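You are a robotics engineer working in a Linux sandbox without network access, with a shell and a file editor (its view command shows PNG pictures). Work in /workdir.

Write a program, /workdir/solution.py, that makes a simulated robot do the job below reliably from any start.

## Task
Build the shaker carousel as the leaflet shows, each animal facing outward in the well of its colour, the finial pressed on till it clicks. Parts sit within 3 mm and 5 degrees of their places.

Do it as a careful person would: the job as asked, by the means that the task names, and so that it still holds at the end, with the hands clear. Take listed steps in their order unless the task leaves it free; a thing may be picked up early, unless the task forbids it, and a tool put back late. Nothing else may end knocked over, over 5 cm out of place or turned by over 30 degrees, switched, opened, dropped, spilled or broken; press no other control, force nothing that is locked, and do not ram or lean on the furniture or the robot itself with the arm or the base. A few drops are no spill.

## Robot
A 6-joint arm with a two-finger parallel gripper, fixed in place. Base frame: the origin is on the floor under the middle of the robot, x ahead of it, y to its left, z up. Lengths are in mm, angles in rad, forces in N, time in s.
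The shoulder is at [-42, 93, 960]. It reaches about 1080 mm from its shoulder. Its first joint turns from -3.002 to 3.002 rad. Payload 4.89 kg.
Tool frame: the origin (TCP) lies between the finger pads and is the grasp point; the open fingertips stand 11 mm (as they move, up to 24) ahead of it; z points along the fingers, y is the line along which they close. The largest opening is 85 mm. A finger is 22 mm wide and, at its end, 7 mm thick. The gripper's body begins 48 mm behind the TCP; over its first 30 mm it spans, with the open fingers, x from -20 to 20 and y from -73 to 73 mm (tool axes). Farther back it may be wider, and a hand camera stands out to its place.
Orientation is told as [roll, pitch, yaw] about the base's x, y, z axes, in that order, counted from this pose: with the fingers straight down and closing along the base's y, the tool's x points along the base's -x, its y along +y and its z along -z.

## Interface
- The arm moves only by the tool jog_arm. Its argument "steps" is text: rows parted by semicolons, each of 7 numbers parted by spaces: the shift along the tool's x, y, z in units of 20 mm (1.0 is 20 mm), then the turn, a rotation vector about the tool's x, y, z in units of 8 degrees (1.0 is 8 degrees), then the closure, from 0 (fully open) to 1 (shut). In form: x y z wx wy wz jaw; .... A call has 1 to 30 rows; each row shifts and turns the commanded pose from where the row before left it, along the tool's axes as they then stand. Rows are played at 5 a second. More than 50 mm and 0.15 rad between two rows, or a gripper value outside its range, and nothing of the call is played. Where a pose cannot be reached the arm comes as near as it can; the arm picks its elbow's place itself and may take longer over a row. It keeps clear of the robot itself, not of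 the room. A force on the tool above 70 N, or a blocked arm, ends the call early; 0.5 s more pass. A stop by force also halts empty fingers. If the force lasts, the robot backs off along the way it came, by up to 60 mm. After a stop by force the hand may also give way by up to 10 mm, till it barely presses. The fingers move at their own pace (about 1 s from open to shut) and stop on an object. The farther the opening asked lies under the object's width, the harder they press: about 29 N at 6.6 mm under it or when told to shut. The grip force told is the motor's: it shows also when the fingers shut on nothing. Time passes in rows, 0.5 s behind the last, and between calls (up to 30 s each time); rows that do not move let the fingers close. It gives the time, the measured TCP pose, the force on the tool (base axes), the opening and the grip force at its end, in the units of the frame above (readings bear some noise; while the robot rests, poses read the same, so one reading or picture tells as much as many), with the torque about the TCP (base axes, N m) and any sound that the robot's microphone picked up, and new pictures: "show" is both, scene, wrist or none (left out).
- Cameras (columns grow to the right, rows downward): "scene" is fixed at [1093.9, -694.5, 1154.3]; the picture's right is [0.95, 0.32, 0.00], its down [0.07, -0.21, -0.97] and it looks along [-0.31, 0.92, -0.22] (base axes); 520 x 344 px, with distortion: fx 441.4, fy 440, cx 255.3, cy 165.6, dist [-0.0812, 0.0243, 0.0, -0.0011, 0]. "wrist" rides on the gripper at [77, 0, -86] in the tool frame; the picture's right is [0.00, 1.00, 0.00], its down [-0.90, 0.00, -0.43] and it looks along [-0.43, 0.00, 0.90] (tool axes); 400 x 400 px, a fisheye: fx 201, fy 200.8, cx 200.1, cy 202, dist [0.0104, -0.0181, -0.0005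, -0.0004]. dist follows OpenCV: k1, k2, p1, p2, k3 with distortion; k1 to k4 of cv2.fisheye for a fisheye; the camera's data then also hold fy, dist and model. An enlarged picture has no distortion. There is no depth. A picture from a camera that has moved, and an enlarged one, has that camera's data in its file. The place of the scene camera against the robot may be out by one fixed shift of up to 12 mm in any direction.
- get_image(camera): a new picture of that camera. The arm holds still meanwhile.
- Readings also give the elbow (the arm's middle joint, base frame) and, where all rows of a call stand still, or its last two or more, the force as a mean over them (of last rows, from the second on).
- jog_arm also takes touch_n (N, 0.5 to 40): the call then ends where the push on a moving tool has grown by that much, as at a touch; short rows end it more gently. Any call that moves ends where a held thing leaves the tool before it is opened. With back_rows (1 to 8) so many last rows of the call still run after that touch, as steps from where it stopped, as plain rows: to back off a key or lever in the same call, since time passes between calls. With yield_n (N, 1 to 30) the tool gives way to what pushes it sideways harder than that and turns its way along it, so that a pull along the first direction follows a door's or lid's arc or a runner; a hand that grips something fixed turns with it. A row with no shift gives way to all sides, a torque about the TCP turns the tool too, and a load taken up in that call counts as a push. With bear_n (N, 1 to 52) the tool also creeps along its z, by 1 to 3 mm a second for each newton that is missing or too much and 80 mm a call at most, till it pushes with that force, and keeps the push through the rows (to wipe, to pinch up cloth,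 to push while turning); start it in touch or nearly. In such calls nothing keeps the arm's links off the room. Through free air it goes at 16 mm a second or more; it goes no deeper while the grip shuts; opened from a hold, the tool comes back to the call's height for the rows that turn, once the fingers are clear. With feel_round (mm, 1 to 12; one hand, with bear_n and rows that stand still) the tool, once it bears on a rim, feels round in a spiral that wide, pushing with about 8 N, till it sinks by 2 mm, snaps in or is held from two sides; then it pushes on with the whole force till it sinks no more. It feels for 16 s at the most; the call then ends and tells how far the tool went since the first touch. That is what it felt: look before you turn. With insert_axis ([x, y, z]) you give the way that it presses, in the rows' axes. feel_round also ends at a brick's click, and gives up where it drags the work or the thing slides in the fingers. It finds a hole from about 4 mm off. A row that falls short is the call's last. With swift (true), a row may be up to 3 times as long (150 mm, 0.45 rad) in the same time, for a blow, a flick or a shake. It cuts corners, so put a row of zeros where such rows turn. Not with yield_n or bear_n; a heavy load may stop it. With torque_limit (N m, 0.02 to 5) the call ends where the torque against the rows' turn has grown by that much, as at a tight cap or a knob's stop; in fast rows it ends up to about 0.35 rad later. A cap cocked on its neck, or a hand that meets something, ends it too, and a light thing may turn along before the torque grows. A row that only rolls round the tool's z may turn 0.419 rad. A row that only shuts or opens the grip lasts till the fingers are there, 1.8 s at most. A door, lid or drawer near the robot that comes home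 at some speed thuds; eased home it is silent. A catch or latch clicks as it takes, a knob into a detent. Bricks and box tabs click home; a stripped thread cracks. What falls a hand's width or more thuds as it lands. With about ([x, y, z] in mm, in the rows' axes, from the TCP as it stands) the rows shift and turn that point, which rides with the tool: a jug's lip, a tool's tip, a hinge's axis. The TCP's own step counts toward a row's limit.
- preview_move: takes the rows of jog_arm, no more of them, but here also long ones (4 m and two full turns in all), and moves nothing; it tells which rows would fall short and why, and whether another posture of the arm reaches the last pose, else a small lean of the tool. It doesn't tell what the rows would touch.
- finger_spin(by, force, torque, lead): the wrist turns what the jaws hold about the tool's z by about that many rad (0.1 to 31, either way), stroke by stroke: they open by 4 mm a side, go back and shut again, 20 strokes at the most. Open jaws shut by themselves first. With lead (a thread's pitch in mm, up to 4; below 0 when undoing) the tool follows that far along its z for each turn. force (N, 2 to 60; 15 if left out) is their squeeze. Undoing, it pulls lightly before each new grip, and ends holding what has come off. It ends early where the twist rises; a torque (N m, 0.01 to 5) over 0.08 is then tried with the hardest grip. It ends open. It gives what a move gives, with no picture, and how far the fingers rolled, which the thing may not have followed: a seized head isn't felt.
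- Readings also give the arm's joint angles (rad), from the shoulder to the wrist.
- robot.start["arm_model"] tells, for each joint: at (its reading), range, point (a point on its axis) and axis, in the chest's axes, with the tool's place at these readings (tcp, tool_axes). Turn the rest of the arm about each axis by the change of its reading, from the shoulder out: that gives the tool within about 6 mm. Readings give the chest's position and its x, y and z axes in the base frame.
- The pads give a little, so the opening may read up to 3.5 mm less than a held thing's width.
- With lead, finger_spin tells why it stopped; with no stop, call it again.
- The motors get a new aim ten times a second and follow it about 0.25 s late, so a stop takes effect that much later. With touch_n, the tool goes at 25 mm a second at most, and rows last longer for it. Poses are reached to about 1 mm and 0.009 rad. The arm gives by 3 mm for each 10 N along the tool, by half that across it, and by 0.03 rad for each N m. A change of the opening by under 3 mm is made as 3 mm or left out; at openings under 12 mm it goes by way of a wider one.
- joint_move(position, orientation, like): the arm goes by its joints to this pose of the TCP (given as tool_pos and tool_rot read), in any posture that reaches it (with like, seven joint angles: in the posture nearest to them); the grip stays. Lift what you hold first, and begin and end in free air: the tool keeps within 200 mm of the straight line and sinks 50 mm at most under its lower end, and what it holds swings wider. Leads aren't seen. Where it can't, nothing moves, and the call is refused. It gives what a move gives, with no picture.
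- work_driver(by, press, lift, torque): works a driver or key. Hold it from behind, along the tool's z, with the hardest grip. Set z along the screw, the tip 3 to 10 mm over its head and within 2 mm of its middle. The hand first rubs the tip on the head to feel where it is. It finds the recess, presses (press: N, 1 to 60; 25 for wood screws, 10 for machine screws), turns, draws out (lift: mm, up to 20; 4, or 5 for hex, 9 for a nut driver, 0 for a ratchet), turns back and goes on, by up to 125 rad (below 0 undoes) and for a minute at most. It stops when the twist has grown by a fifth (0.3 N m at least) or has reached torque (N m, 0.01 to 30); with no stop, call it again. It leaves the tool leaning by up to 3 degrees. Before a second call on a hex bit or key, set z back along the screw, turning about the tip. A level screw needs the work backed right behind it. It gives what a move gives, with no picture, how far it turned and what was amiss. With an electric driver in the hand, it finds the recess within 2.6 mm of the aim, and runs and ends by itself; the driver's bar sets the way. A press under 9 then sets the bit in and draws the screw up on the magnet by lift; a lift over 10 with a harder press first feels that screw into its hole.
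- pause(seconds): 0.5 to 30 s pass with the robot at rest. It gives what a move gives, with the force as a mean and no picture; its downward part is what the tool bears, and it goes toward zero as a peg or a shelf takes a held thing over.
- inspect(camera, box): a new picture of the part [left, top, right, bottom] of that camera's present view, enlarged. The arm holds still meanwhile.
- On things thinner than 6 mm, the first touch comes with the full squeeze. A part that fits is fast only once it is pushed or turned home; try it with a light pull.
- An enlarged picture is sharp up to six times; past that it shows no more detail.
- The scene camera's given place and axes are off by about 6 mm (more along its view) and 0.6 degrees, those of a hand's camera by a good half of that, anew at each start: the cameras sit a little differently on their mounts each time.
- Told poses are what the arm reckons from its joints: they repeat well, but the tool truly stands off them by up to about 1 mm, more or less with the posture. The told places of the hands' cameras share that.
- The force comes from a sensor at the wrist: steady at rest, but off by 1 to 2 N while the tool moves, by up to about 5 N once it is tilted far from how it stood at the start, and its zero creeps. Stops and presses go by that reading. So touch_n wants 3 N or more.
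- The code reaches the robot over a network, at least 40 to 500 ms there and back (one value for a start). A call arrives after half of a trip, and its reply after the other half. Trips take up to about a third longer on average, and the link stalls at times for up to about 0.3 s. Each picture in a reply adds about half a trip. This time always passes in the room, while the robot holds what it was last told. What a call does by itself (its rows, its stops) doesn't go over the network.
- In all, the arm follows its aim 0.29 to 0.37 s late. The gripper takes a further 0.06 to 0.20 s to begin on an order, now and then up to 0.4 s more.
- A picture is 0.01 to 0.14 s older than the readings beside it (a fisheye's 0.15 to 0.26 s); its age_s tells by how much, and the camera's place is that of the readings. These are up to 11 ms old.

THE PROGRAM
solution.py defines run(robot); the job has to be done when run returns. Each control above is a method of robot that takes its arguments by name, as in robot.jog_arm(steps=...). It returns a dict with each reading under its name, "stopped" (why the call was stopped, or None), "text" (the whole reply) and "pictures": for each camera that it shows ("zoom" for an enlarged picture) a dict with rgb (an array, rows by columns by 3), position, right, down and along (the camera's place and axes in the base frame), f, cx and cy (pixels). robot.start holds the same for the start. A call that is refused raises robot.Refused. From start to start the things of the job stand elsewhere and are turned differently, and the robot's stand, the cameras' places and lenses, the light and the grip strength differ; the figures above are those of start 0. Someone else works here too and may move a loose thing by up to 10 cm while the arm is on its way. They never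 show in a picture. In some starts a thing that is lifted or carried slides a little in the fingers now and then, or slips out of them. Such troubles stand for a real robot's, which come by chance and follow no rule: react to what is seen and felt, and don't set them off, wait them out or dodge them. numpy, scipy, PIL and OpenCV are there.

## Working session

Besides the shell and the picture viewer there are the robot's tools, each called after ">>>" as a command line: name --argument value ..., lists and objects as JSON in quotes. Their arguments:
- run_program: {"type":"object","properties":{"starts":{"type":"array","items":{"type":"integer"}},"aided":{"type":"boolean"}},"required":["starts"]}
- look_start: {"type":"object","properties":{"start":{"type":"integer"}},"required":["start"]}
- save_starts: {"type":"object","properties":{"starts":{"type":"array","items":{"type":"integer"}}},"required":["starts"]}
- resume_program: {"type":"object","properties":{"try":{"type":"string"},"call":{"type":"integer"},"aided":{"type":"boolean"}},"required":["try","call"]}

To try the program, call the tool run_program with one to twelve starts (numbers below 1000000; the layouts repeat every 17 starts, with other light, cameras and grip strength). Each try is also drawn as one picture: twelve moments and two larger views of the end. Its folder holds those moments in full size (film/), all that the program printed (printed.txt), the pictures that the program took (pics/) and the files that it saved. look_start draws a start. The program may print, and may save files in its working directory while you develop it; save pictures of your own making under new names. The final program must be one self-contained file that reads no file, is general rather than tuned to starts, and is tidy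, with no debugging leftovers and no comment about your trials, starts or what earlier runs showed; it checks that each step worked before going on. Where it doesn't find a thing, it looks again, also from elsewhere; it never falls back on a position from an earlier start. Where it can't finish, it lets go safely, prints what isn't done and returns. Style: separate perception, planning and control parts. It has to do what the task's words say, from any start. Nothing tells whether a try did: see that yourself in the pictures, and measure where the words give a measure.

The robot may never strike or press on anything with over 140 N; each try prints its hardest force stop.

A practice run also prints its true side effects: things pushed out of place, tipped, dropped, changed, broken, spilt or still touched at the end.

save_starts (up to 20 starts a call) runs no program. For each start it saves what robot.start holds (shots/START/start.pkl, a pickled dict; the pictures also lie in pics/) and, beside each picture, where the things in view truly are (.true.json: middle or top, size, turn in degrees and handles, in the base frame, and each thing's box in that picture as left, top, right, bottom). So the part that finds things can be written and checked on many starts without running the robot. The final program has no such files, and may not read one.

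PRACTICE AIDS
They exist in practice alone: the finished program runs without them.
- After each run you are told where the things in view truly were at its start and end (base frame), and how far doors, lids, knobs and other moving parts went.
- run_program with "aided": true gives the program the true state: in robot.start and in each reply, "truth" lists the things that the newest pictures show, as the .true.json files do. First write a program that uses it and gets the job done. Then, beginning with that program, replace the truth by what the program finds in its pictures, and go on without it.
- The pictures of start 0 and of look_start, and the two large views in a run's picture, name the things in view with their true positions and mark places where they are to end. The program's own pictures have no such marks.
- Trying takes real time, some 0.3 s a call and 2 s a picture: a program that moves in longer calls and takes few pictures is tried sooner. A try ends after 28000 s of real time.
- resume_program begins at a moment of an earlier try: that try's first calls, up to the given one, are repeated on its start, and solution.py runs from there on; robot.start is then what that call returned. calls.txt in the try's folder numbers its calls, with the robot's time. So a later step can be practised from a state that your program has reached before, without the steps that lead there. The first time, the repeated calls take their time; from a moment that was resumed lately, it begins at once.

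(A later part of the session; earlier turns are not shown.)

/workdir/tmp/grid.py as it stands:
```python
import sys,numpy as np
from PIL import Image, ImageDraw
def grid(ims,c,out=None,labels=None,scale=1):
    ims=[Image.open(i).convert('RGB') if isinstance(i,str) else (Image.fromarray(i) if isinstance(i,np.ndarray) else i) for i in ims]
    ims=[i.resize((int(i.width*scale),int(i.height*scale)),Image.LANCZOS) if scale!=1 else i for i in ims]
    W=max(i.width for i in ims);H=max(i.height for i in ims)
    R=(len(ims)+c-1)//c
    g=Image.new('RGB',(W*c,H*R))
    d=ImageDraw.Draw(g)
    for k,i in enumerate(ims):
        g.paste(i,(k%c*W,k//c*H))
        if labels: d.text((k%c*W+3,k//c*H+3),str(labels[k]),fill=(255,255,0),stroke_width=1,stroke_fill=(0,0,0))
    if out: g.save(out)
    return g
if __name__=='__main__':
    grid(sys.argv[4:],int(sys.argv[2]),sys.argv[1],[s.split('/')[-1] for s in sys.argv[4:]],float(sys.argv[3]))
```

View /workdir/tmp/a.png

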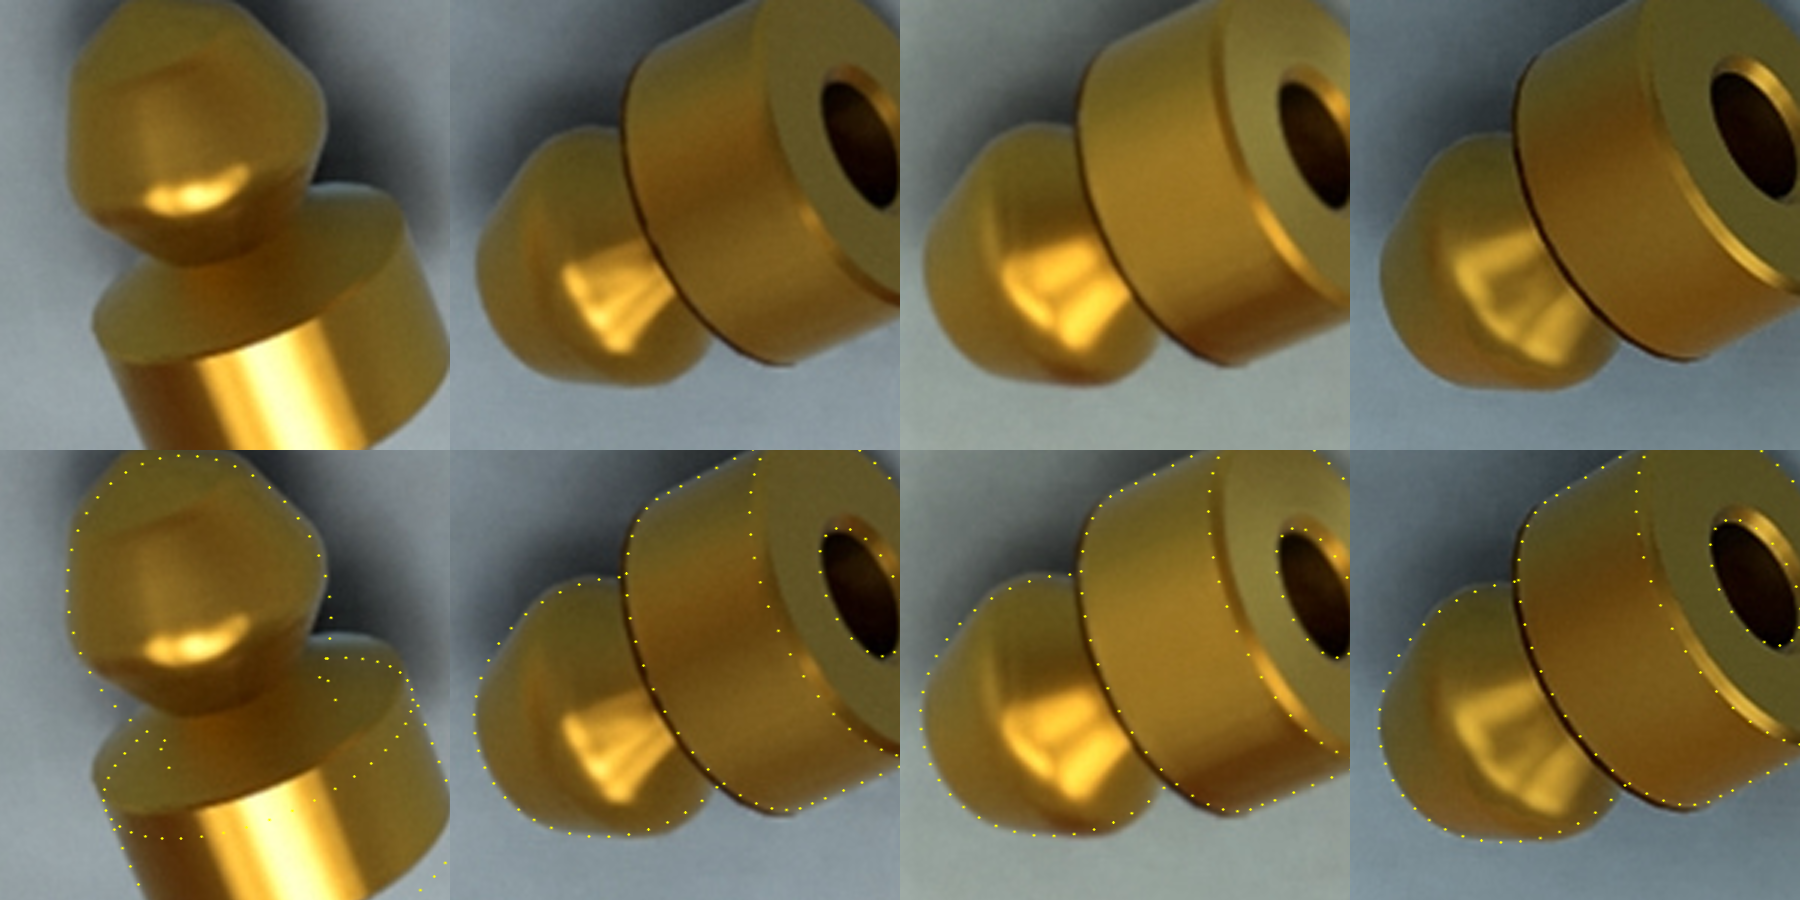

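```bash
cd /workdir; ls; ls dev; ls runs; wc -l dev/p*.py; cat dev/build.sh dev/res dev/lg dev/sh dev/d.py dev/harness.py
```

```text
dev
pics
runs
shots
solution.py
start0
tmp
animals0.txt
animals1.txt
build.sh
collect.py
d.py
devlib.py
ed.py
fitan.py
harness.py
lg
lib0.py
p1_geometry.py
p2_kit.py
p2b_robot.py
p3_perception.py
p3b_survey.py
p3c_bench.py
p4_planning.py
p5_control.py
p6a_scout.py
p6b_builder.py
res
sh
002_start1
003_start5
004_start7
005_start7
006_start11
006_start7
007_start0
007_start10
007_start11
007_start13
007_start23
007_start3
008_start7
009_start102
009_start103
009_start104
009_start106
009_start107
009_start108
009_start110
009_start111
009_start114
009_start116
009_start117
009_start118
010_start0
011_start0
012_start0
012_start10
012_start3
013_start3
  257 dev/p1_geometry.py
  176 dev/p2_kit.py
   95 dev/p2b_robot.py
  255 dev/p3_perception.py
  112 dev/p3b_survey.py
  199 dev/p3c_bench.py
  220 dev/p4_planning.py
  144 dev/p5_control.py
  181 dev/p6a_scout.py
  198 dev/p6b_builder.py
 1837 total
#!/bin/bash
# usage: build.sh [extra files appended after the parts]
cd /workdir
cat dev/p1_geometry.py dev/p2_kit.py dev/p2b_robot.py dev/p3*.py $(ls dev/p4*.py 2>/dev/null) dev/p5_control.py $(ls dev/p6*.py 2>/dev/null) "$@" > solution.py
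python3 -c "import ast;ast.parse(open('solution.py').read())"
#!/bin/bash
# res run part [nth] : build solution.py for resuming a try at the start of a part; prints the call number
cd /workdir; r=$(basename $(ls -d runs/$1*|head -1)); c=$(grep "=== add $2" runs/$r/log.txt | sed -n "${3:-1}p" | sed 's/^\[ *\([0-9]*\).*/\1/')
dev/build.sh dev/harness.py $4; python3 - <<P
import pickle,base64,zlib
D=pickle.load(open('runs/$r/log.pkl','rb'));S=[x for x in D['states'] if x['call']==$c][0];keep=set(S['sights'])|set(S['views'].values())
D['states']=[S];D['log']=[e if i in keep else dict(e,jpg=None,before=None,after=None,truth=None) for i,e in enumerate(D['log']) if e['call']<=$c]
s=open('solution.py').read().replace('RESUME=None',"RESUME=('$r',$c);_BLOB="+repr(base64.b64encode(pickle.dumps(D)).decode()));open('solution.py','w').write(s)
P
echo $r $c
#!/bin/bash
# lg run [from-pattern] [lines]
f=$(ls -d /workdir/runs/$1*|head -1)/log.txt
awk -v p="${2:-.}" '$0~p{s=1} s' $f | grep -Ev "jog_arm [0-9]+  \[.* w [0-9.]+ $" | grep -v "] picture" | sed -e 's/ \+/ /g' -e 's/^\[ */[/' -e 's/ [0-9]*s\]/]/' -e 's/\(search\|refine\|track\) //' | head -${3:-60} | cut -c1-${4:-190}
#!/usr/bin/env python3
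import sys;sys.path.insert(0,'/workdir/dev')
from d import *
a=sys.argv;idx=[int(x) for x in a[2].split(',')]
show(load(a[1]),idx,sc=float(a[3]) if len(a)>3 else 1.2,c=min(len(idx),int(a[4]) if len(a)>4 else 4),marks=not(len(a)>5))
import pickle,sys,time,glob,os
for _f in sorted(glob.glob('/workdir/dev/p[0-9]*.py')): exec(compile(open(_f).read(),_f,'exec'))
sys.path.insert(0,'/workdir/tmp')
from grid import grid
np.set_printoptions(suppress=True,precision=2,linewidth=170)
def loadlog(run):
    D=pickle.load(open(f'/workdir/runs/{run}/log.pkl','rb'));m=Mount(D['told']);D['mount']=m;D['views']=[]
    if 'cal' in D:m.pose=D['cal']
    for e in D['log']:
        rgb=e['rgb'] if 'rgb' in e else np.zeros((400,400,3),np.uint8) if e['jpg'] is None else cv2.imdecode(e['jpg'],1)
        v=View(dict(rgb=rgb,f=e['f'],cx=e['c'][0],cy=e['c'][1]),e['tool'],m,e['opening']);v.tag=e['tag'];v.e=e;D['views'].append(v)
    return D
def overlay(v,things,sc=2,screens=(),col=(255,255,0)):
    im=cv2.resize(v.rgb,None,fx=sc,fy=sc,interpolation=cv2.INTER_CUBIC)
    for shape,pose in things:
        for u in (v.outline(shape,pose,screens)[1]+.5)*sc-.5: cv2.circle(im,tuple(int(round(c*16)) for c in u),12,col,-1,cv2.LINE_AA,4)
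    return im
RUNS=sorted(os.path.basename(p) for p in glob.glob('/workdir/runs/009_*'))
def loadold(run,c):
    cams=pickle.load(open('/workdir/tmp/cams.pkl','rb'));x=cams[c];out=[]
    told=frame([77,0,-86],np.column_stack([[0,1,0],unit([-.9028,0,-.43]),unit([-.43,0,.9028])]))
    m=Mount(told);m.pose=told@frame(x[:3],turn(x[3:]/100))
    for e in pickle.load(open(f'/workdir/runs/{run}/log.pkl','rb')):
        if 'model' in e['pic']:continue
        v=View(e['pic'],frame(e['p'],camera_pose(e['pic'])[:3,:3]@told[:3,:3].T),m,round(e['w']));v.tag=e['tag'];v.e=e;out.append(v)
    return out
PN={p.name:p for p in PARTS}
def load(run):
    return loadlog(os.path.basename(sorted(glob.glob(f'/workdir/runs/{run}*'))[0]))
def things(v,when='after'):
    s=v.e.get(when) or v.e['before'];out={PN[k]:q for k,q in s['poses'].items()}
    if s['load']:out[PN[s['load'][0]]]=v.tool@s['load'][1]
    return out
def show(D,idx,sc=1.25,c=4,when='after',out='/workdir/tmp/a.png',marks=True):
    ims=[]
    for i in idx:
        v=D['views'][i];T=things(v,when);L=[(p.shape,q) for p,q in T.items()]
        im=cv2.resize(v.rgb,None,fx=sc,fy=sc,interpolation=cv2.INTER_CUBIC)
        for p,q in T.items() if marks else ():
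            for u in (v.outline(p.shape,q,[(a.shape,b) for a,b in T.items() if a is not p])[1]+.5)*sc-.5: cv2.circle(im,tuple(int(round(c*16)) for c in u),9,(255,255,0) if p.colour[0]<1.0 else (0,0,255),-1,cv2.LINE_AA,4)
        ims.append(im)
    grid(ims,c,out,[f"{i} {D['views'][i].tag}" for i in idx])


# ---- development harness (not part of the final program) ----
import pickle, time, traceback, sys, os, base64, zlib
_L=dict(log=[],states=[]);_T=open('log.txt','w');_B=[None];_N=[0];_pend=[]
def _say(*a):
    _T.write(f"[{_N[0]:3d} p{len(_L['log'])-1} {time.process_time():4.0f}s] "+' '.join(str(x) for x in a)+'\n');_T.flush()
_print=print
def print(*a):
    _say('PRINT',*a);_print(*a)
def _snap():
    b=_B[0];ld=b.pilot.load
    return dict(poses={p.name:q.copy() for p,q in b.bench.poses.items()},load=ld and (ld.part.name,ld.pose.copy()),built=[p.name for p in b.bench.built],height=b.bench.height)
def _settle():
    while _pend:_pend.pop()['after']=_snap()
class _R:
    def __init__(s,r):s.r=r;s.start=r.start;s.Refused=r.Refused;s.truth=None
    def __getattr__(s,n):
        def f(**k):
            _settle();_N[0]+=1
            out=getattr(s.r,n)(**k);s.truth=out.get('truth')
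            if n!='inspect':
                o=' '.join(f'{a}={b}' for a,b in k.items() if a not in('steps','insert_axis'))
                extra=[l for l in out['text'].split('\n') if l.split(':')[0] not in('time_s','tool_pos','tool_rot','force','wrist_torque','grip_width','gripper_force','joint angles','elbow','chest position','chest axes','truth','mean force',"joints allow a turn about the tool's z of")]
                _say(n,k.get('steps','').count(';')+1,o or '',out['tool_pos'],'F',out['force'],'w',out['grip_width'],' | '.join(extra).replace('the force on the tool changed by as much as was asked','TOUCH').replace("; the commanded pose now lies on the row's line, as far along as the tool got",' (line)').replace('; the commanded pose is now the measured one',' (meas)').replace('the tool went since the first touch','went')[:300])
            return out
        return f
_pic=Eye.picture
def _picture(s,box):
    v=_pic(s,box);fr=sys._getframe(2);tag=fr.f_code.co_name+':'+getattr(fr.f_locals.get('part'),'name','')
    e=dict(tag=tag,jpg=cv2.imencode('.jpg',v.rgb,[1,97,cv2.IMWRITE_JPEG_SAMPLING_FACTOR,cv2.IMWRITE_JPEG_SAMPLING_FACTOR_444])[1],f=v.focal,c=v.centre,tool=v.tool,opening=v.opening,truth=s.robot.truth,call=_N[0],before=_snap())
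    v.index=len(_L['log']);_L['log'].append(e);_pend.append(e);_say('picture',tag);return v
Eye.picture=_picture
_depth=[0]
def _wrapfit(name):
    f=globals()[name]
    def g(shape,pose,*a,**k):
        _depth[0]+=1
        try:r=f(shape,pose,*a,**k)
        finally:_depth[0]-=1
        if not _depth[0]:
            p0=min(pose,key=lambda q:norm((q-r.pose)[:3].ravel()*np.tile([30,30,30,1],3))) if isinstance(pose,list) else pose;d=inverse(p0)@r.pose
            _say('  ',name,sys._getframe(1).f_code.co_name,getattr(sys._getframe(1).f_locals.get('part'),'name',''),f'sup {r.support:.2f} at',r.pose[:3,3].round(1),'d',(r.pose[:3,3]-p0[:3,3]).round(1),'rot',np.degrees(turn_vector(d[:3,:3])).round(1))
        return r
    globals()[name]=g
_wrapfit('track');_wrapfit('refine');_wrapfit('search')
_tr=Planner.transfer
def _transfer(s,part,*a):
    t=_tr(s,part,*a)
    _say('transfer',part.name,t and (f'lean {np.degrees(np.arccos(-t.grasp[2,2])):.0f} dir {np.degrees(azimuth(t.grasp[:3,1]))-90:.0f} open {t.opening}',t.grasp[:3,3].round(1).tolist()));return t
Planner.transfer=_transfer
_ti=Trouble.__init__
def _tinit(s,*a):_say('TROUBLE',*a);Exception.__init__(s,*a)
Trouble.__init__=_tinit
_add=Builder.add
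def _add2(s,part):
    _say('=== add',part.name);b=s.bench
    _L['states'].append(dict(_snap(),call=_N[0],part=part.name,aim=s.arm.aim,closure=s.arm.closure,strangers=b.strangers,hue=b.hue,views={p.name:v.index for p,v in b.views.items()},sights=[x.view.index for x in b.chart.sights]))
    return _add(s,part)
Builder.add=_add2
_sr=Scout.sits_right
def _sr2(s,part,view):
    r=_sr(s,part,view);off=inverse(s.bench.seat(part))@s.bench.poses[part]
    _say('  CHECK',part.name,r,off[:3,3].round(1),np.degrees([tilt_of(off),yaw_of(off)]).round(1));return r
Scout.sits_right=_sr2
RESUME=None
def _restore(b,robot):
    D=pickle.loads(base64.b64decode(_BLOB));S=[x for x in D['states'] if x['call']==RESUME[1]][0];P={p.name:p for p in PARTS}
    b.eye.mount.told,b.eye.mount.pose=D['told'],D['cal'];_L['log']+=D['log'];_N[0]=S['call']
    def V(i):
        e=D['log'][i];v=View(dict(rgb=cv2.imdecode(e['jpg'],1),f=e['f'],cx=e['c'][0],cy=e['c'][1]),e['tool'],b.eye.mount,e['opening']);v.index=i;return v
    n=b.bench;n.height,n.hue=S['height'],S['hue'];n.draw_chart([V(i) for i in S['sights']]);n.strangers=S['strangers']
    n.poses={P[k]:q for k,q in S['poses'].items()};n.built=[P[k] for k in S['built']];n.views={P[k]:V(i) for k,i in S['views'].items()}
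    b.arm.aim,b.arm.closure=S['aim'],S['closure']
def run(robot):
    r=_R(robot)
    if RESUME:
        D=pickle.loads(base64.b64decode(_BLOB));r.start=dict(D['start'],**{k:v for k,v in robot.start.items() if k!='pictures'});r.start['pictures']=D['pictures']
    b=_B[0]=Builder(r)
    if RESUME:_restore(b,r)
    try:b.build()
    except Exception:print(traceback.format_exc()[-500:])
    _settle();_L.update(told=b.eye.mount.told,cal=b.eye.mount.pose,truth=r.start.get('truth'),start={k:v for k,v in r.start.items() if k!='pictures'},pictures={c:{k:v for k,v in p.items() if k!='rgb'} for c,p in r.start['pictures'].items()},end=_snap())
    pickle.dump(_L,open('log.pkl','wb'))
```

```bash
cd /workdir/dev; cat p1_geometry.py p2_kit.py p2b_robot.py
```

```text
"""Builds the shaker carousel as its leaflet shows.

Parts of this file: geometry, the kit's shapes, perception, planning, control, and the job itself.
Lengths are in mm, angles in rad. A pose is a 4 x 4 matrix. A part's frame lies in the middle of its
underside, with z along its axis and, for an animal, x the way that it faces.
"""
from dataclasses import dataclass, field
from functools import cached_property, lru_cache
from itertools import product

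import cv2
import numpy as np
from scipy import ndimage
from scipy.optimize import linear_sum_assignment
from scipy.spatial import cKDTree
from scipy.spatial.transform import Rotation

# ======================================================================================================
# Geometry
# ======================================================================================================

UP = np.array([0.0, 0.0, 1.0])


def norm(v):
    return np.sqrt(np.einsum("...i,...i", v, v))


def unit(v):
    v = np.asarray(v, float)
    return v / (norm(v)[..., None] + 1e-12)


def wrap(angle):
    return (angle + np.pi) % (2 * np.pi) - np.pi


def heading(angle):
    return np.array([np.cos(angle), np.sin(angle), 0.0])


def azimuth(v):
    return np.arctan2(v[1], v[0])


def turn(vector):
    return Rotation.from_rotvec(vector).as_matrix()


def turn_vector(matrix):
    return Rotation.from_matrix(matrix).as_rotvec()


def frame(position=(0, 0, 0), axes=np.eye(3)):
    pose = np.eye(4)
    pose[:3, :3], pose[:3, 3] = axes, position
    return pose


def standing(position, yaw=0.0):
    return frame(position, turn(yaw * UP))


def shifted(pose, shift):
    return frame(pose[:3, 3] + shift, pose[:3, :3])


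def raised(pose, height):
    return shifted(pose, height * UP)


def turned_about(pose, point, vector):
    axes = turn(vector)
    return frame(point + axes @ (pose[:3, 3] - point), axes @ pose[:3, :3])


def inverse(pose):
    return frame(-pose[:3, :3].T @ pose[:3, 3], pose[:3, :3].T)


def apply(pose, points):
    return np.asarray(points, float) @ pose[:3, :3].T + pose[:3, 3]


def yaw_of(pose):
    return np.arctan2(pose[1, 0] - pose[0, 1], pose[0, 0] + pose[1, 1])


def tilt_of(pose):
    return np.arccos(np.clip(pose[2, 2], -1, 1))


def across(axis):
    """Two unit vectors square to an axis and to each other."""
    first = unit(np.cross(axis, UP if abs(axis[2]) < 0.9 else [0, 1, 0]))
    return first, np.cross(axis, first)


def circle(count):
    angles = np.arange(count) * 2 * np.pi / count
    return np.stack([np.cos(angles), np.sin(angles)], 1)


class Ball:
    """An ellipsoid, pitched about y, then rolled about x and turned about z (degrees)."""

    def __init__(self, x, y, z, rx, ry, rz, pitch=0.0, roll=0.0, yaw=0.0):
        self.centre, self.radii = np.array([x, y, z], float), np.array([rx, ry, rz], float)
        self.axes = Rotation.from_euler("yxz", [pitch, roll, yaw], degrees=True).as_matrix()
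        self.circle = circle(int(np.clip(5 * self.radii.mean(), 8, 64)))

    def outline(self, eye):
        eye = (eye - self.centre) @ self.axes / self.radii
        first, second = across(unit(eye))
        size = np.sqrt(max(1 - 1 / (eye @ eye), 0))
        points = eye / (eye @ eye) + size * self.circle @ [first, second]
        tangents = self.circle @ [second, -first]
        return self.centre + points * self.radii @ self.axes.T, tangents * self.radii @ self.axes.T

    def hides(self, points, eye):
        scale = self.axes / (self.radii - 0.1)
        start, way = (points - self.centre) @ scale, (eye - points) @ scale
        share = np.clip(-(start * way).sum(1) / (way * way).sum(1), 0, 1)
        return norm(start + share[:, None] * way) < 1

    def skin(self, spacing):
        count = int(4 * np.pi * self.radii.mean() ** 2 / spacing ** 2) + 6
        height = (np.arange(count) + 0.5) * 2 / count - 1
        angle, ring = np.arange(count) * 2.399963, np.sqrt(1 - height ** 2)
        sphere = np.stack([ring * np.cos(angle), ring * np.sin(angle), height], 1)
        return self.centre + sphere * self.radii @ self.axes.T


class Cone:
    """A cylinder or a cut cone between two points. Ends that blend into other solids show no rim."""

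    def __init__(self, x0, y0, z0, r0, x1, y1, z1, r1, rims=True):
        self.start, end = np.array([x0, y0, z0], float), np.array([x1, y1, z1], float)
        self.length, self.axis = norm(end - self.start), unit(end - self.start)
        self.radius, self.slope = r0, (r1 - r0) / self.length
        self.plane = np.array(across(self.axis))
        self.rims = [Ring(*centre, r, self.axis) for centre, r in ((self.start, r0), (end, r1)) if rims]
        self.stations = np.arange(1, self.length - 0.5, 1.5)[:, None]

    def outline(self, eye):
        curves = [(np.zeros((0, 3)),) * 2] + [rim.outline(eye) for rim in self.rims]
        side = self.plane @ (eye - self.start)
        cosine = (self.radius + self.slope * (eye - self.start) @ self.axis) / (norm(side) + 1e-9)
        if abs(cosine) < 1:
            for angle in azimuth(side) + np.arccos(cosine) * np.array([-1, 1]):
                out = heading(angle)[:2] @ self.plane
                line = self.axis + self.slope * out
                points = self.start + self.radius * out + self.stations * line
                curves.append((points, np.broadcast_to(line, points.shape)))
        return [np.vstack(column) for column in zip(*curves)]

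    def hides(self, points, eye):
        start, way = points - self.start, eye - points
        height, climb = start @ self.axis, way @ self.axis + 1e-9
        ends = np.sort([(0.05 - height) / climb, (self.length - 0.05 - height) / climb], 0)
        enter, leave = np.maximum(ends[0], 0), np.minimum(ends[1], 1)
        side, drift = start @ self.plane.T, way @ self.plane.T
        radius, growth = self.radius - 0.1 + self.slope * height, self.slope * climb
        a = (drift * drift).sum(1) - growth ** 2
        b = (side * drift).sum(1) - radius * growth
        shares = np.array([enter, leave, np.clip(-b / (a + 1e-12), enter, leave)])
        outside = a * shares ** 2 + 2 * b * shares + (side * side).sum(1) - radius ** 2
        return (enter < leave) & (outside.min(0) < 0)

    def skin(self, spacing):
        end = self.radius + self.slope * self.length
        steps = int(self.length * np.hypot(1, self.slope) / spacing) + 2
        levels = [(h, self.radius + self.slope * h) for h in np.linspace(0, self.length, steps)]
        levels += [(self.length, r) for r in np.arange(end - spacing, 0, -spacing)]
        return np.vstack([self.start + h * self.axis + r * circle(int(6.3 * r / spacing) + 4) @ self.plane
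                          for h, r in levels])


class Cup(Cone):
    """An upright ring wall round a floor."""

    def __init__(self, x, y, floor, rim, inner, outer):
        super().__init__(x, y, floor, outer, x, y, rim, outer)
        self.inner = inner
        self.rims += [Ring(x, y, floor, inner), Ring(x, y, rim, inner)]

    def hides(self, points, eye):
        start, way = points - self.start, eye - points
        leaving = start + way * np.maximum((self.length - start[:, 2:]) / way[:, 2:], 0)
        through_mouth = np.maximum(norm(start[:, :2]), norm(leaving[:, :2])) < self.inner + 0.1
        return super().hides(points, eye) & ~through_mouth


class Ring:
    """A circular edge that hides nothing: the mouth of a hole, the border of a stripe."""

    def __init__(self, x, y, z, radius, axis=UP):
        first, second = across(axis)
        around = circle(int(np.clip(4 * radius, 12, 72)))
        self.points = [x, y, z] + radius * around @ [first, second]
        self.tangents = around @ [second, -first]

    def outline(self, eye):
        return self.points, self.tangents


class Line:
    """A straight edge that hides nothing."""

    def __init__(self, x0, y0, z0, x1, y1, z1):
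        self.points = np.linspace([x0, y0, z0], [x1, y1, z1], 14)
        self.tangents = np.broadcast_to(self.points[1] - self.points[0], self.points.shape)

    def outline(self, eye):
        return self.points, self.tangents


class Box:
    """A box along the axes of its frame."""

    def __init__(self, low, high):
        self.low, self.high = np.minimum(low, high), np.maximum(low, high)

    def hides(self, points, eye):
        way = eye - points + 1e-9
        ends = np.sort([(self.low - points) / way, (self.high - points) / way], 0)
        return np.maximum(ends[0].max(1), 0) < np.minimum(ends[1].min(1), 1)

    def skin(self, spacing):
        """Only the corners, whatever the spacing."""
        return np.stack(np.meshgrid(*zip(self.low, self.high)), -1).reshape(-1, 3)

    def distance(self, points):
        """Distance of points from the box; below zero inside it."""
        beyond = np.maximum(self.low - points, points - self.high)
        return norm(np.maximum(beyond, 0)) + np.minimum(beyond.max(1), 0)


class Shape:
    """A rigid thing made of solids, with further edges drawn on them."""

    def __init__(self, solids, marks=()):
        self.solids, self.marks = list(solids), list(marks)
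        self.skin = np.vstack([solid.skin(4.0) for solid in self.solids])
        self.height, self.radius = self.skin[:, 2].max(), norm(self.skin[:, :2]).max()
        self.middle = UP * (self.height + self.skin[:, 2].min()) / 2
        self.reach = norm(self.skin - self.middle).max()

    def hides(self, points, eye):
        return np.any([solid.hides(points, eye) for solid in self.solids], 0)

    def outline(self, eye):
        """The edges seen from a point of the shape's frame, as points and tangents."""
        curves = [piece.outline(eye) for piece in self.solids + self.marks]
        points, tangents = (np.vstack(column) for column in zip(*curves))
        seen = ~self.hides(points, eye)
        return points[seen], unit(tangents[seen])


# ======================================================================================================
# The kit
# ======================================================================================================

def lathe(*levels, rims=True):
    """A turned body from its radius at several heights."""
    return [Cone(0, 0, z0, r0, 0, 0, z1, r1, rims) for (z0, r0), (z1, r1) in zip(levels, levels[1:])]


def pair(x, y, z, rx, ry, rz, pitch=0.0, roll=0.0):
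    """An ellipsoid and its mirror image."""
    return [Ball(x, side * y, z, rx, ry, rz, pitch, side * roll) for side in (1, -1)]


def limbs(x0, y0, z0, r0, x1, y1, z1, r1):
    """A cone and its mirror image."""
    return [Cone(x0, side * y0, z0, r0, x1, side * y1, z1, r1, False) for side in (1, -1)]


def shaker(*solids):
    return Shape(lathe((0, 18.4), (6.8, 18.4)) + list(solids))


def sitting(*solids):
    """The body that cat, dog and fox share."""
    return shaker(
        Ball(0, 0, 21.8, 17.6, 16.8, 16.6), *lathe((25.5, 17.2), (53.3, 9.5), rims=False),
        Ball(3.1, 0, 63.2, 12.2, 13.4, 12.5), *pair(14.7, 5.9, 67.5, 1.2, 1.4, 1.4),
        *pair(13.6, 7, 26.6, 3.7, 4.3, 15.4), *pair(15.2, 8.9, 11.8, 6.7, 4.8, 4.3),
        *pair(-1.2, 13.4, 18.1, 9.6, 5.1, 11.4, 0, -4), *solids)


def column(radius, height, pin, top):
    stripes = [Ring(0, 0, z, radius) for z in (6.9, 11.4, height - 12.6, height - 8.1)]
    return Shape(lathe((0, radius), (height - 0.5, radius)) + lathe((height - 0.5, pin), (top - 0.7, pin)),
                 stripes + [Ring(0, 0, 0, 4.7)])


def ring_of_wells(radius, *paints):
    """The frames of a tray's wells, anticlockwise: x points outward."""
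    angles = np.arange(len(paints)) * 2 * np.pi / len(paints)
    return {paint: standing(radius * heading(angle) + UP * WELL_FLOOR, angle) for paint, angle in zip(paints, angles)}


def tray(radius, hole, wells):
    walls = [Cup(*pose[:2, 3], WELL_FLOOR, WELL_RIM, 19.5, 24.6) for pose in wells.values()]
    return Shape(lathe((0, radius), (WELL_FLOOR, radius)) + lathe((WELL_FLOOR, 16), (27.9, 16)) + walls,
                 [Ring(0, 0, 27.9, hole)])


def canopy():
    stripes = [Line(*(82 * way + 8.1 * UP), *(32 * way + 17.9 * UP))
               for way in map(heading, np.arange(16) * np.pi / 8)]
    return Shape(lathe((0, 84.2), (7.7, 84.2), (21.4, 14.2), (34.7, 14.2)), stripes + [Ring(0, 0, 34.7, 3.8)])


@dataclass(eq=False, repr=False)
class Part:
    name: str
    shape: Shape
    colour: tuple                       # red, green and blue, as shares of the table's
    grip: tuple = None                  # lowest and highest level for the pads, and the width there
    carrier: "Part" = None              # the part that it rests on
    seat: np.ndarray = None             # its pose on that part
    lead_in: float = 0.0                # how far above its seat it meets the pin or the well's rim
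    folds: int = 0                      # its edges look the same so many times in a turn; 0: always
    spots: list = field(default_factory=list)       # places and colours that tell those turns apart
    is_animal: bool = False

    @property
    def is_disc(self):
        return self.shape.radius > 50

    @property
    def storey(self):
        """The height of its underside in the finished carousel."""
        return self.carrier.storey + self.seat[2, 3] if self.carrier else 0.0


WELL_FLOOR, WELL_RIM = 6.5, 11.5
LARGE_WELLS = ring_of_wells(85.0, "white", "pink", "orange", "blue", "brown", "green", "black")
SMALL_WELLS = ring_of_wells(53.1, "yellow", "purple", "red", "teal")

POINTED_EARS = limbs(1.6, 8.1, 70.7, 5, 1.6, 10.7, 81.1, 0.4)
THIN_TAIL = Cone(-17.7, 9.4, 21.5, 2.3, -15.2, 6.5, 39.7, 2.3, False)
CAT = sitting(Ball(13.6, 0, 60, 4.4, 7.1, 5.3), Ball(18, 0, 61.9, 1.9, 1.8, 2), *POINTED_EARS, THIN_TAIL)
DOG = sitting(Ball(14.6, 0, 60.1, 8.9, 6.6, 5.5), Ball(24.1, 0, 61.8, 1.9, 1.8, 2),
              *pair(1.5, 14.4, 62.5, 6.4, 2.9, 10.2), THIN_TAIL)
FOX = sitting(Ball(15.5, 0, 60.6, 8.7, 3.9, 4, -3), Ball(24.1, 0, 61.8, 1.9, 1.8, 2), *POINTED_EARS,
              Ball(-15.1, 7.9, 29.4, 4.3, 5.7, 19.5), Ball(-14.6, 8, 45.7, 3.5, 4, 6.2))
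HEN = shaker(
    Ball(-1.5, 0, 22.5, 17.4, 15.2, 14.4), *pair(-1.7, 13.8, 25.3, 12.9, 3.1, 7.9, 3, -4),
    Ball(9.6, 0, 41.9, 7.2, 7.4, 14.5), Ball(10.2, 0, 55.1, 7.7, 7, 7.3), Ball(18.7, 0, 55.1, 2.9, 1.5, 1.2),
    Ball(17.7, 0, 48.8, 1.4, 1.3, 3.5), Ball(6.4, 0, 62.7, 2.4, 1.3, 3.6), Ball(10.5, 0, 64.3, 2.4, 1.3, 3.6),
    Ball(14.7, 0, 62.7, 2.4, 1.3, 3.6), *pair(14.5, 5.7, 57, 1.3, 1.2, 1.4),
    Ball(-16.2, 0, 38.4, 3.4, 2.2, 11.1, -10), *pair(-15.6, 5.1, 36.6, 3.7, 2.1, 11.3, -13, -13))
PIG = shaker(
    Ball(-3.2, 0, 27.2, 16.1, 13.3, 12.9), Ball(10.7, 0, 30.7, 8.4, 8.9, 9), Ball(18.9, 0, 29.2, 2.2, 4.7, 3.5),
    *pair(16.3, 3.9, 35.6, 1.3, 1.4, 1.3), *pair(10.5, 6.7, 40.2, 1.8, 2.9, 4, 0, -19),
    *limbs(8, 6.8, 6, 3.1, 8, 6.8, 21, 3.1), *limbs(-11.5, 6.6, 6, 3.1, -11.5, 6.6, 21, 3.1),
    Ball(-20.3, 0, 31.3, 2.4, 0.8, 2.7))
RABBIT = shaker(
    Ball(-2.7, 0, 20.7, 14.9, 13.2, 14.3), Ball(4.4, 0, 25.2, 7.9, 10, 11.1), Ball(9.4, 0, 39.2, 10, 8.6, 8),
    Ball(18.6, 0, 40.5, 1.2, 1.2, 1.2), *pair(4, 4.4, 57.9, 2.1, 3, 14, -14, -7),
    *pair(-4, 11.3, 17, 10.6, 4.6, 9), *pair(10.6, 6.5, 10.8, 6.3, 3.6, 3.4), Ball(-17.5, 0, 17.5, 4.2, 4.3, 4.3))
BEAR = shaker(
    Ball(-1.6, 0, 27.9, 13.1, 14.6, 19.8), Cone(-1.3, 0, 6, 10.8, -1.1, 0, 13.5, 11, False),
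    *lathe((42.8, 10.5), (46, 10.7), rims=False), Ball(0.7, 0, 56.8, 11.4, 12.8, 12.1),
    Ball(11.6, 0, 53.7, 5.1, 5.4, 4.4), Ball(16.2, 0, 55.3, 2, 1.9, 1.9), *pair(11.4, 4.8, 61, 1.4, 1.3, 1.3),
    *pair(0, 9.6, 67.4, 2.2, 4.1, 4.3), *pair(5, 13.6, 34.4, 3.9, 3.7, 10.4, -28),
    *pair(8.7, 9.6, 13, 8.5, 5.2, 5.2), Ball(9.8, 0, 28, 3.4, 8.8, 11.9))
OWL = shaker(
    *lathe((6.8, 12.4), (19.2, 16), (49, 15.3), rims=False), Ball(0, 0, 49.5, 15.2, 15.1, 17),
    *pair(2.4, 9.8, 64.6, 2.2, 2.2, 5.9, 0, -25), *pair(13.3, 6.5, 51.3, 2.4, 6.7, 6.8),
    *pair(15.2, 6.4, 51.2, 1.6, 3.6, 3.6), Ball(16.3, 0, 44.8, 1.8, 1.5, 3.7),
    *pair(-2.6, 15.1, 30.8, 9.3, 3, 15.7), *pair(13.1, 4.8, 9, 3.7, 3.2, 2.5))

WOOD = (1.34, 0.97, 0.61)
PAINTS = {
    "white": (1.16, 0.98, 0.86), "pink": (1.27, 0.78, 0.76), "orange": (0.94, 0.51, 0.30),
    "blue": (0.44, 0.51, 0.66), "brown": (0.57, 0.40, 0.32), "green": (0.53, 0.61, 0.38),
    "black": (0.29, 0.27, 0.27), "yellow": (1.09, 0.82, 0.37), "purple": (0.63, 0.43, 0.58),
    "red": (0.74, 0.32, 0.28), "teal": (0.41, 0.57, 0.53)}


def level(height):
    return frame(UP * height)


def animal(name, shape, grip, carrier):
    paint = name.split()[0]
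    return Part(name, shape, PAINTS[paint], grip, carrier, {**LARGE_WELLS, **SMALL_WELLS}[paint],
                lead_in=WELL_RIM - WELL_FLOOR, folds=1, is_animal=True)


def well_spots(wells):
    return [(pose[:3, 3], PAINTS[paint]) for paint, pose in wells.items()]


FOOT = Part("foot", Shape(lathe((0, 95), (14.7, 95), (20, 90.1)) + lathe((20, 3.9), (75.5, 3.9))),
            (0.74, 0.44, 0.30))
BEARING = Part("bearing", Shape(lathe((0, 21), (9.6, 21)), [Ring(0, 0, 9.6, 4.5)]), (1.23, 0.86, 0.32),
               (2.5, 10, 42), FOOT, level(20), 56)
LARGE_TRAY = Part("large tray", tray(113, 4.2, LARGE_WELLS), WOOD,
                  (13, 28, 32), BEARING, level(10), 46, 7, well_spots(LARGE_WELLS))
THICK_COLUMN = Part("thick column", column(14.9, 66, 4.8, 112), (0.81, 0.38, 0.32),
                    (46, 66, 30), LARGE_TRAY, level(28), 18)
SMALL_TRAY = Part("small tray", tray(79.8, 4.9, SMALL_WELLS), WOOD,
                  (13, 28, 32), THICK_COLUMN, level(66), 46, 4, well_spots(SMALL_WELLS))
THIN_COLUMN = Part("thin column", column(12.4, 64, 3.8, 109), (0.45, 0.50, 0.59),
                   (43, 64, 25), SMALL_TRAY, level(28), 18)
CANOPY = Part("canopy", canopy(), (1.10, 0.70, 0.60), (23, 35, 28.4), THIN_COLUMN, level(64), 45, 16,
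              [(60 * heading((index + 0.5) * np.pi / 8) + 12.4 * UP, PAINTS[("red", "white")[index % 2]])
               for index in range(16)])
FINIAL = Part("finial", Shape(lathe((0, 11), (10, 11)) + lathe((10, 6), (15, 6), rims=False)
                              + [Ball(0, 0, 21, 8.4, 8.4, 10)], [Ring(0, 0, 0, 4.3)]),
              (0.79, 0.58, 0.27), (2, 12, 22), CANOPY, level(35), 10)

# In this order the shakers keep their tray nearly balanced.
LOWER_SHAKERS = [
    animal("white hen", HEN, (12, 34, 33.5), LARGE_TRAY),
    animal("blue rabbit", RABBIT, (10, 30, 31.5), LARGE_TRAY),
    animal("green owl", OWL, (16, 45, 36), LARGE_TRAY),
    animal("pink pig", PIG, (16, 38, 26.6), LARGE_TRAY),
    animal("brown bear", BEAR, (18, 44, 34.5), LARGE_TRAY),
    animal("black cat", CAT, (14, 32, 37), LARGE_TRAY),
    animal("orange fox", FOX, (14, 32, 37), LARGE_TRAY)]
UPPER_SHAKERS = [
    animal("yellow hen", HEN, (12, 34, 33.5), SMALL_TRAY),
    animal("red dog", DOG, (14, 32, 37), SMALL_TRAY),
    animal("purple owl", OWL, (16, 45, 36), SMALL_TRAY),
    animal("teal bear", BEAR, (18, 44, 34.5), SMALL_TRAY)]
STEPS = [BEARING, LARGE_TRAY, *LOWER_SHAKERS, THICK_COLUMN, SMALL_TRAY, *UPPER_SHAKERS, THIN_COLUMN, CANOPY, FINIAL]
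PARTS = [FOOT] + STEPS


# ======================================================================================================
# The robot's body
# ======================================================================================================

FULL_OPENING = 85.2
PAD_WIDTH, PAD_LENGTH = 22.0, 37.5
FINGERS_DOWN = np.diag([-1.0, 1.0, -1.0])


def tool_axes(yaw, lean=0.0):
    """Fingers down, then leant towards the heading yaw; the camera is on the side away from it."""
    return turn(yaw * UP) @ turn([0, -lean, 0]) @ FINGERS_DOWN


def fingertip(opening):
    """How far the fingertips stand ahead of the TCP."""
    return np.sqrt(57.5 ** 2 - (opening / 2 - 5.7) ** 2) - 33


@lru_cache(None)
def hand(opening):
    """The gripper without its camera, in the tool frame."""
    gap, tip = opening / 2, fingertip(opening)
    boxes = [Box([-20, -42, -100], [20, 42, -47]), Box([-38, -38, -200], [38, 38, -95]),
             Box([-56, -20, -120], [-30, 20, -80])]
    for side in (1, -1):
        boxes += [Box([-11, side * gap, tip], [11, side * (gap + 7.5), tip - 7]),
                  Box([-11, side * gap, tip - 7], [11, side * (gap + 14), tip - PAD_LENGTH]),
                  Box([-19, side * gap, tip - PAD_LENGTH], [19, side * (gap + 15), tip - 58]),
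                  Box([-15, side * (gap + 15), tip - 43], [15, side * (gap + 34), tip - 58]),
                  Box([-20, side * gap * 0.75, tip - 58], [20, side * (63 + opening / 8), -82])]
    return Shape(boxes)


CAMERA = Shape([Box([35, -15, -125], [96, 15, -79])])


class Linkage:
    """The arm's joints, elbow up. A posture is (swing, wrist pitch, wrist bend, roll)."""

    UPPER_ARM, FOREARM, SIDESTEP, WRIST, TOOL = 425.0, 392.0, 134.0, 100.0, 242.0
    THICKNESS = 50.0

    def __init__(self, start):
        self.shoulder = np.array(start["chest position"]) + start["arm_model"]["point"][0]

    def bearing(self, point):
        return azimuth(point - self.shoulder)

    def radius(self, point):
        return norm((point - self.shoulder)[..., :2])

    def point(self, bearing, radius, height):
        return np.append((self.shoulder + radius * heading(bearing))[:2], height)

    def solve(self, pose):
        """The posture, whether it is within the arm's limits, and the places of the joints."""
        x, _, z = pose[:3, :3].T
        wrist = pose[:3, 3] - self.TOOL * z - self.shoulder
        swing = azimuth(wrist) - np.arcsin(min(self.SIDESTEP / norm(wrist[:2]), 1))
        ahead, side = heading(swing), heading(swing + np.pi / 2)
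        link = unit(np.cross(z, side))
        knuckle = wrist - self.WRIST * link
        span = np.hypot(knuckle @ ahead, knuckle[2])
        rise = np.arctan2(knuckle[2], knuckle @ ahead) + np.arccos(np.clip(
            (span ** 2 + self.UPPER_ARM ** 2 - self.FOREARM ** 2) / (2 * span * self.UPPER_ARM), -1, 1))
        elbow = self.UPPER_ARM * (np.cos(rise) * ahead + np.sin(rise) * UP)
        pitch, bend = np.arctan2(link[2], link @ ahead), np.arccos(side @ z)
        roll = np.arctan2(np.cross(x, link) @ z, -link @ x)
        possible = (300 < span < 808 and -1.3 < pitch < 1.3 and 0.35 < bend < np.pi - 0.35
                    and abs(roll) < 3.01 and abs(swing) < 2.9)
        joints = self.shoulder + [elbow, knuckle - self.SIDESTEP * side, knuckle, wrist]
        return np.array([swing, pitch, bend, roll]), possible, joints

    def reaches(self, pose):
        return self.solve(pose)[1]

    @staticmethod
    def axes(posture):
        swing, pitch, bend, roll = posture
        side = heading(swing + np.pi / 2)
        link = np.cos(pitch) * heading(swing) + np.sin(pitch) * UP
        z = np.cos(bend) * side + np.sin(bend) * np.cross(side, link)
        x = -np.cos(roll) * link - np.sin(roll) * np.cross(z, link)
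        return np.column_stack([x, np.cross(z, x), z])

    def sweep(self, first, last):
        """Poses from one to the other, swinging about the arm's stand, the wrist within its range."""
        postures = [self.solve(pose)[0] for pose in (first, last)]
        places = [np.array([self.bearing(p), self.radius(p), p[2]]) for p in (first[:3, 3], last[:3, 3])]
        count = int(max(norm(last[:3, 3] - first[:3, 3]) / 15, np.abs(postures[1] - postures[0]).max() / 0.1)) + 2
        return [frame(self.point(*place), self.axes(posture))
                for place, posture in zip(np.linspace(*places, count), np.linspace(*postures, count))]
```

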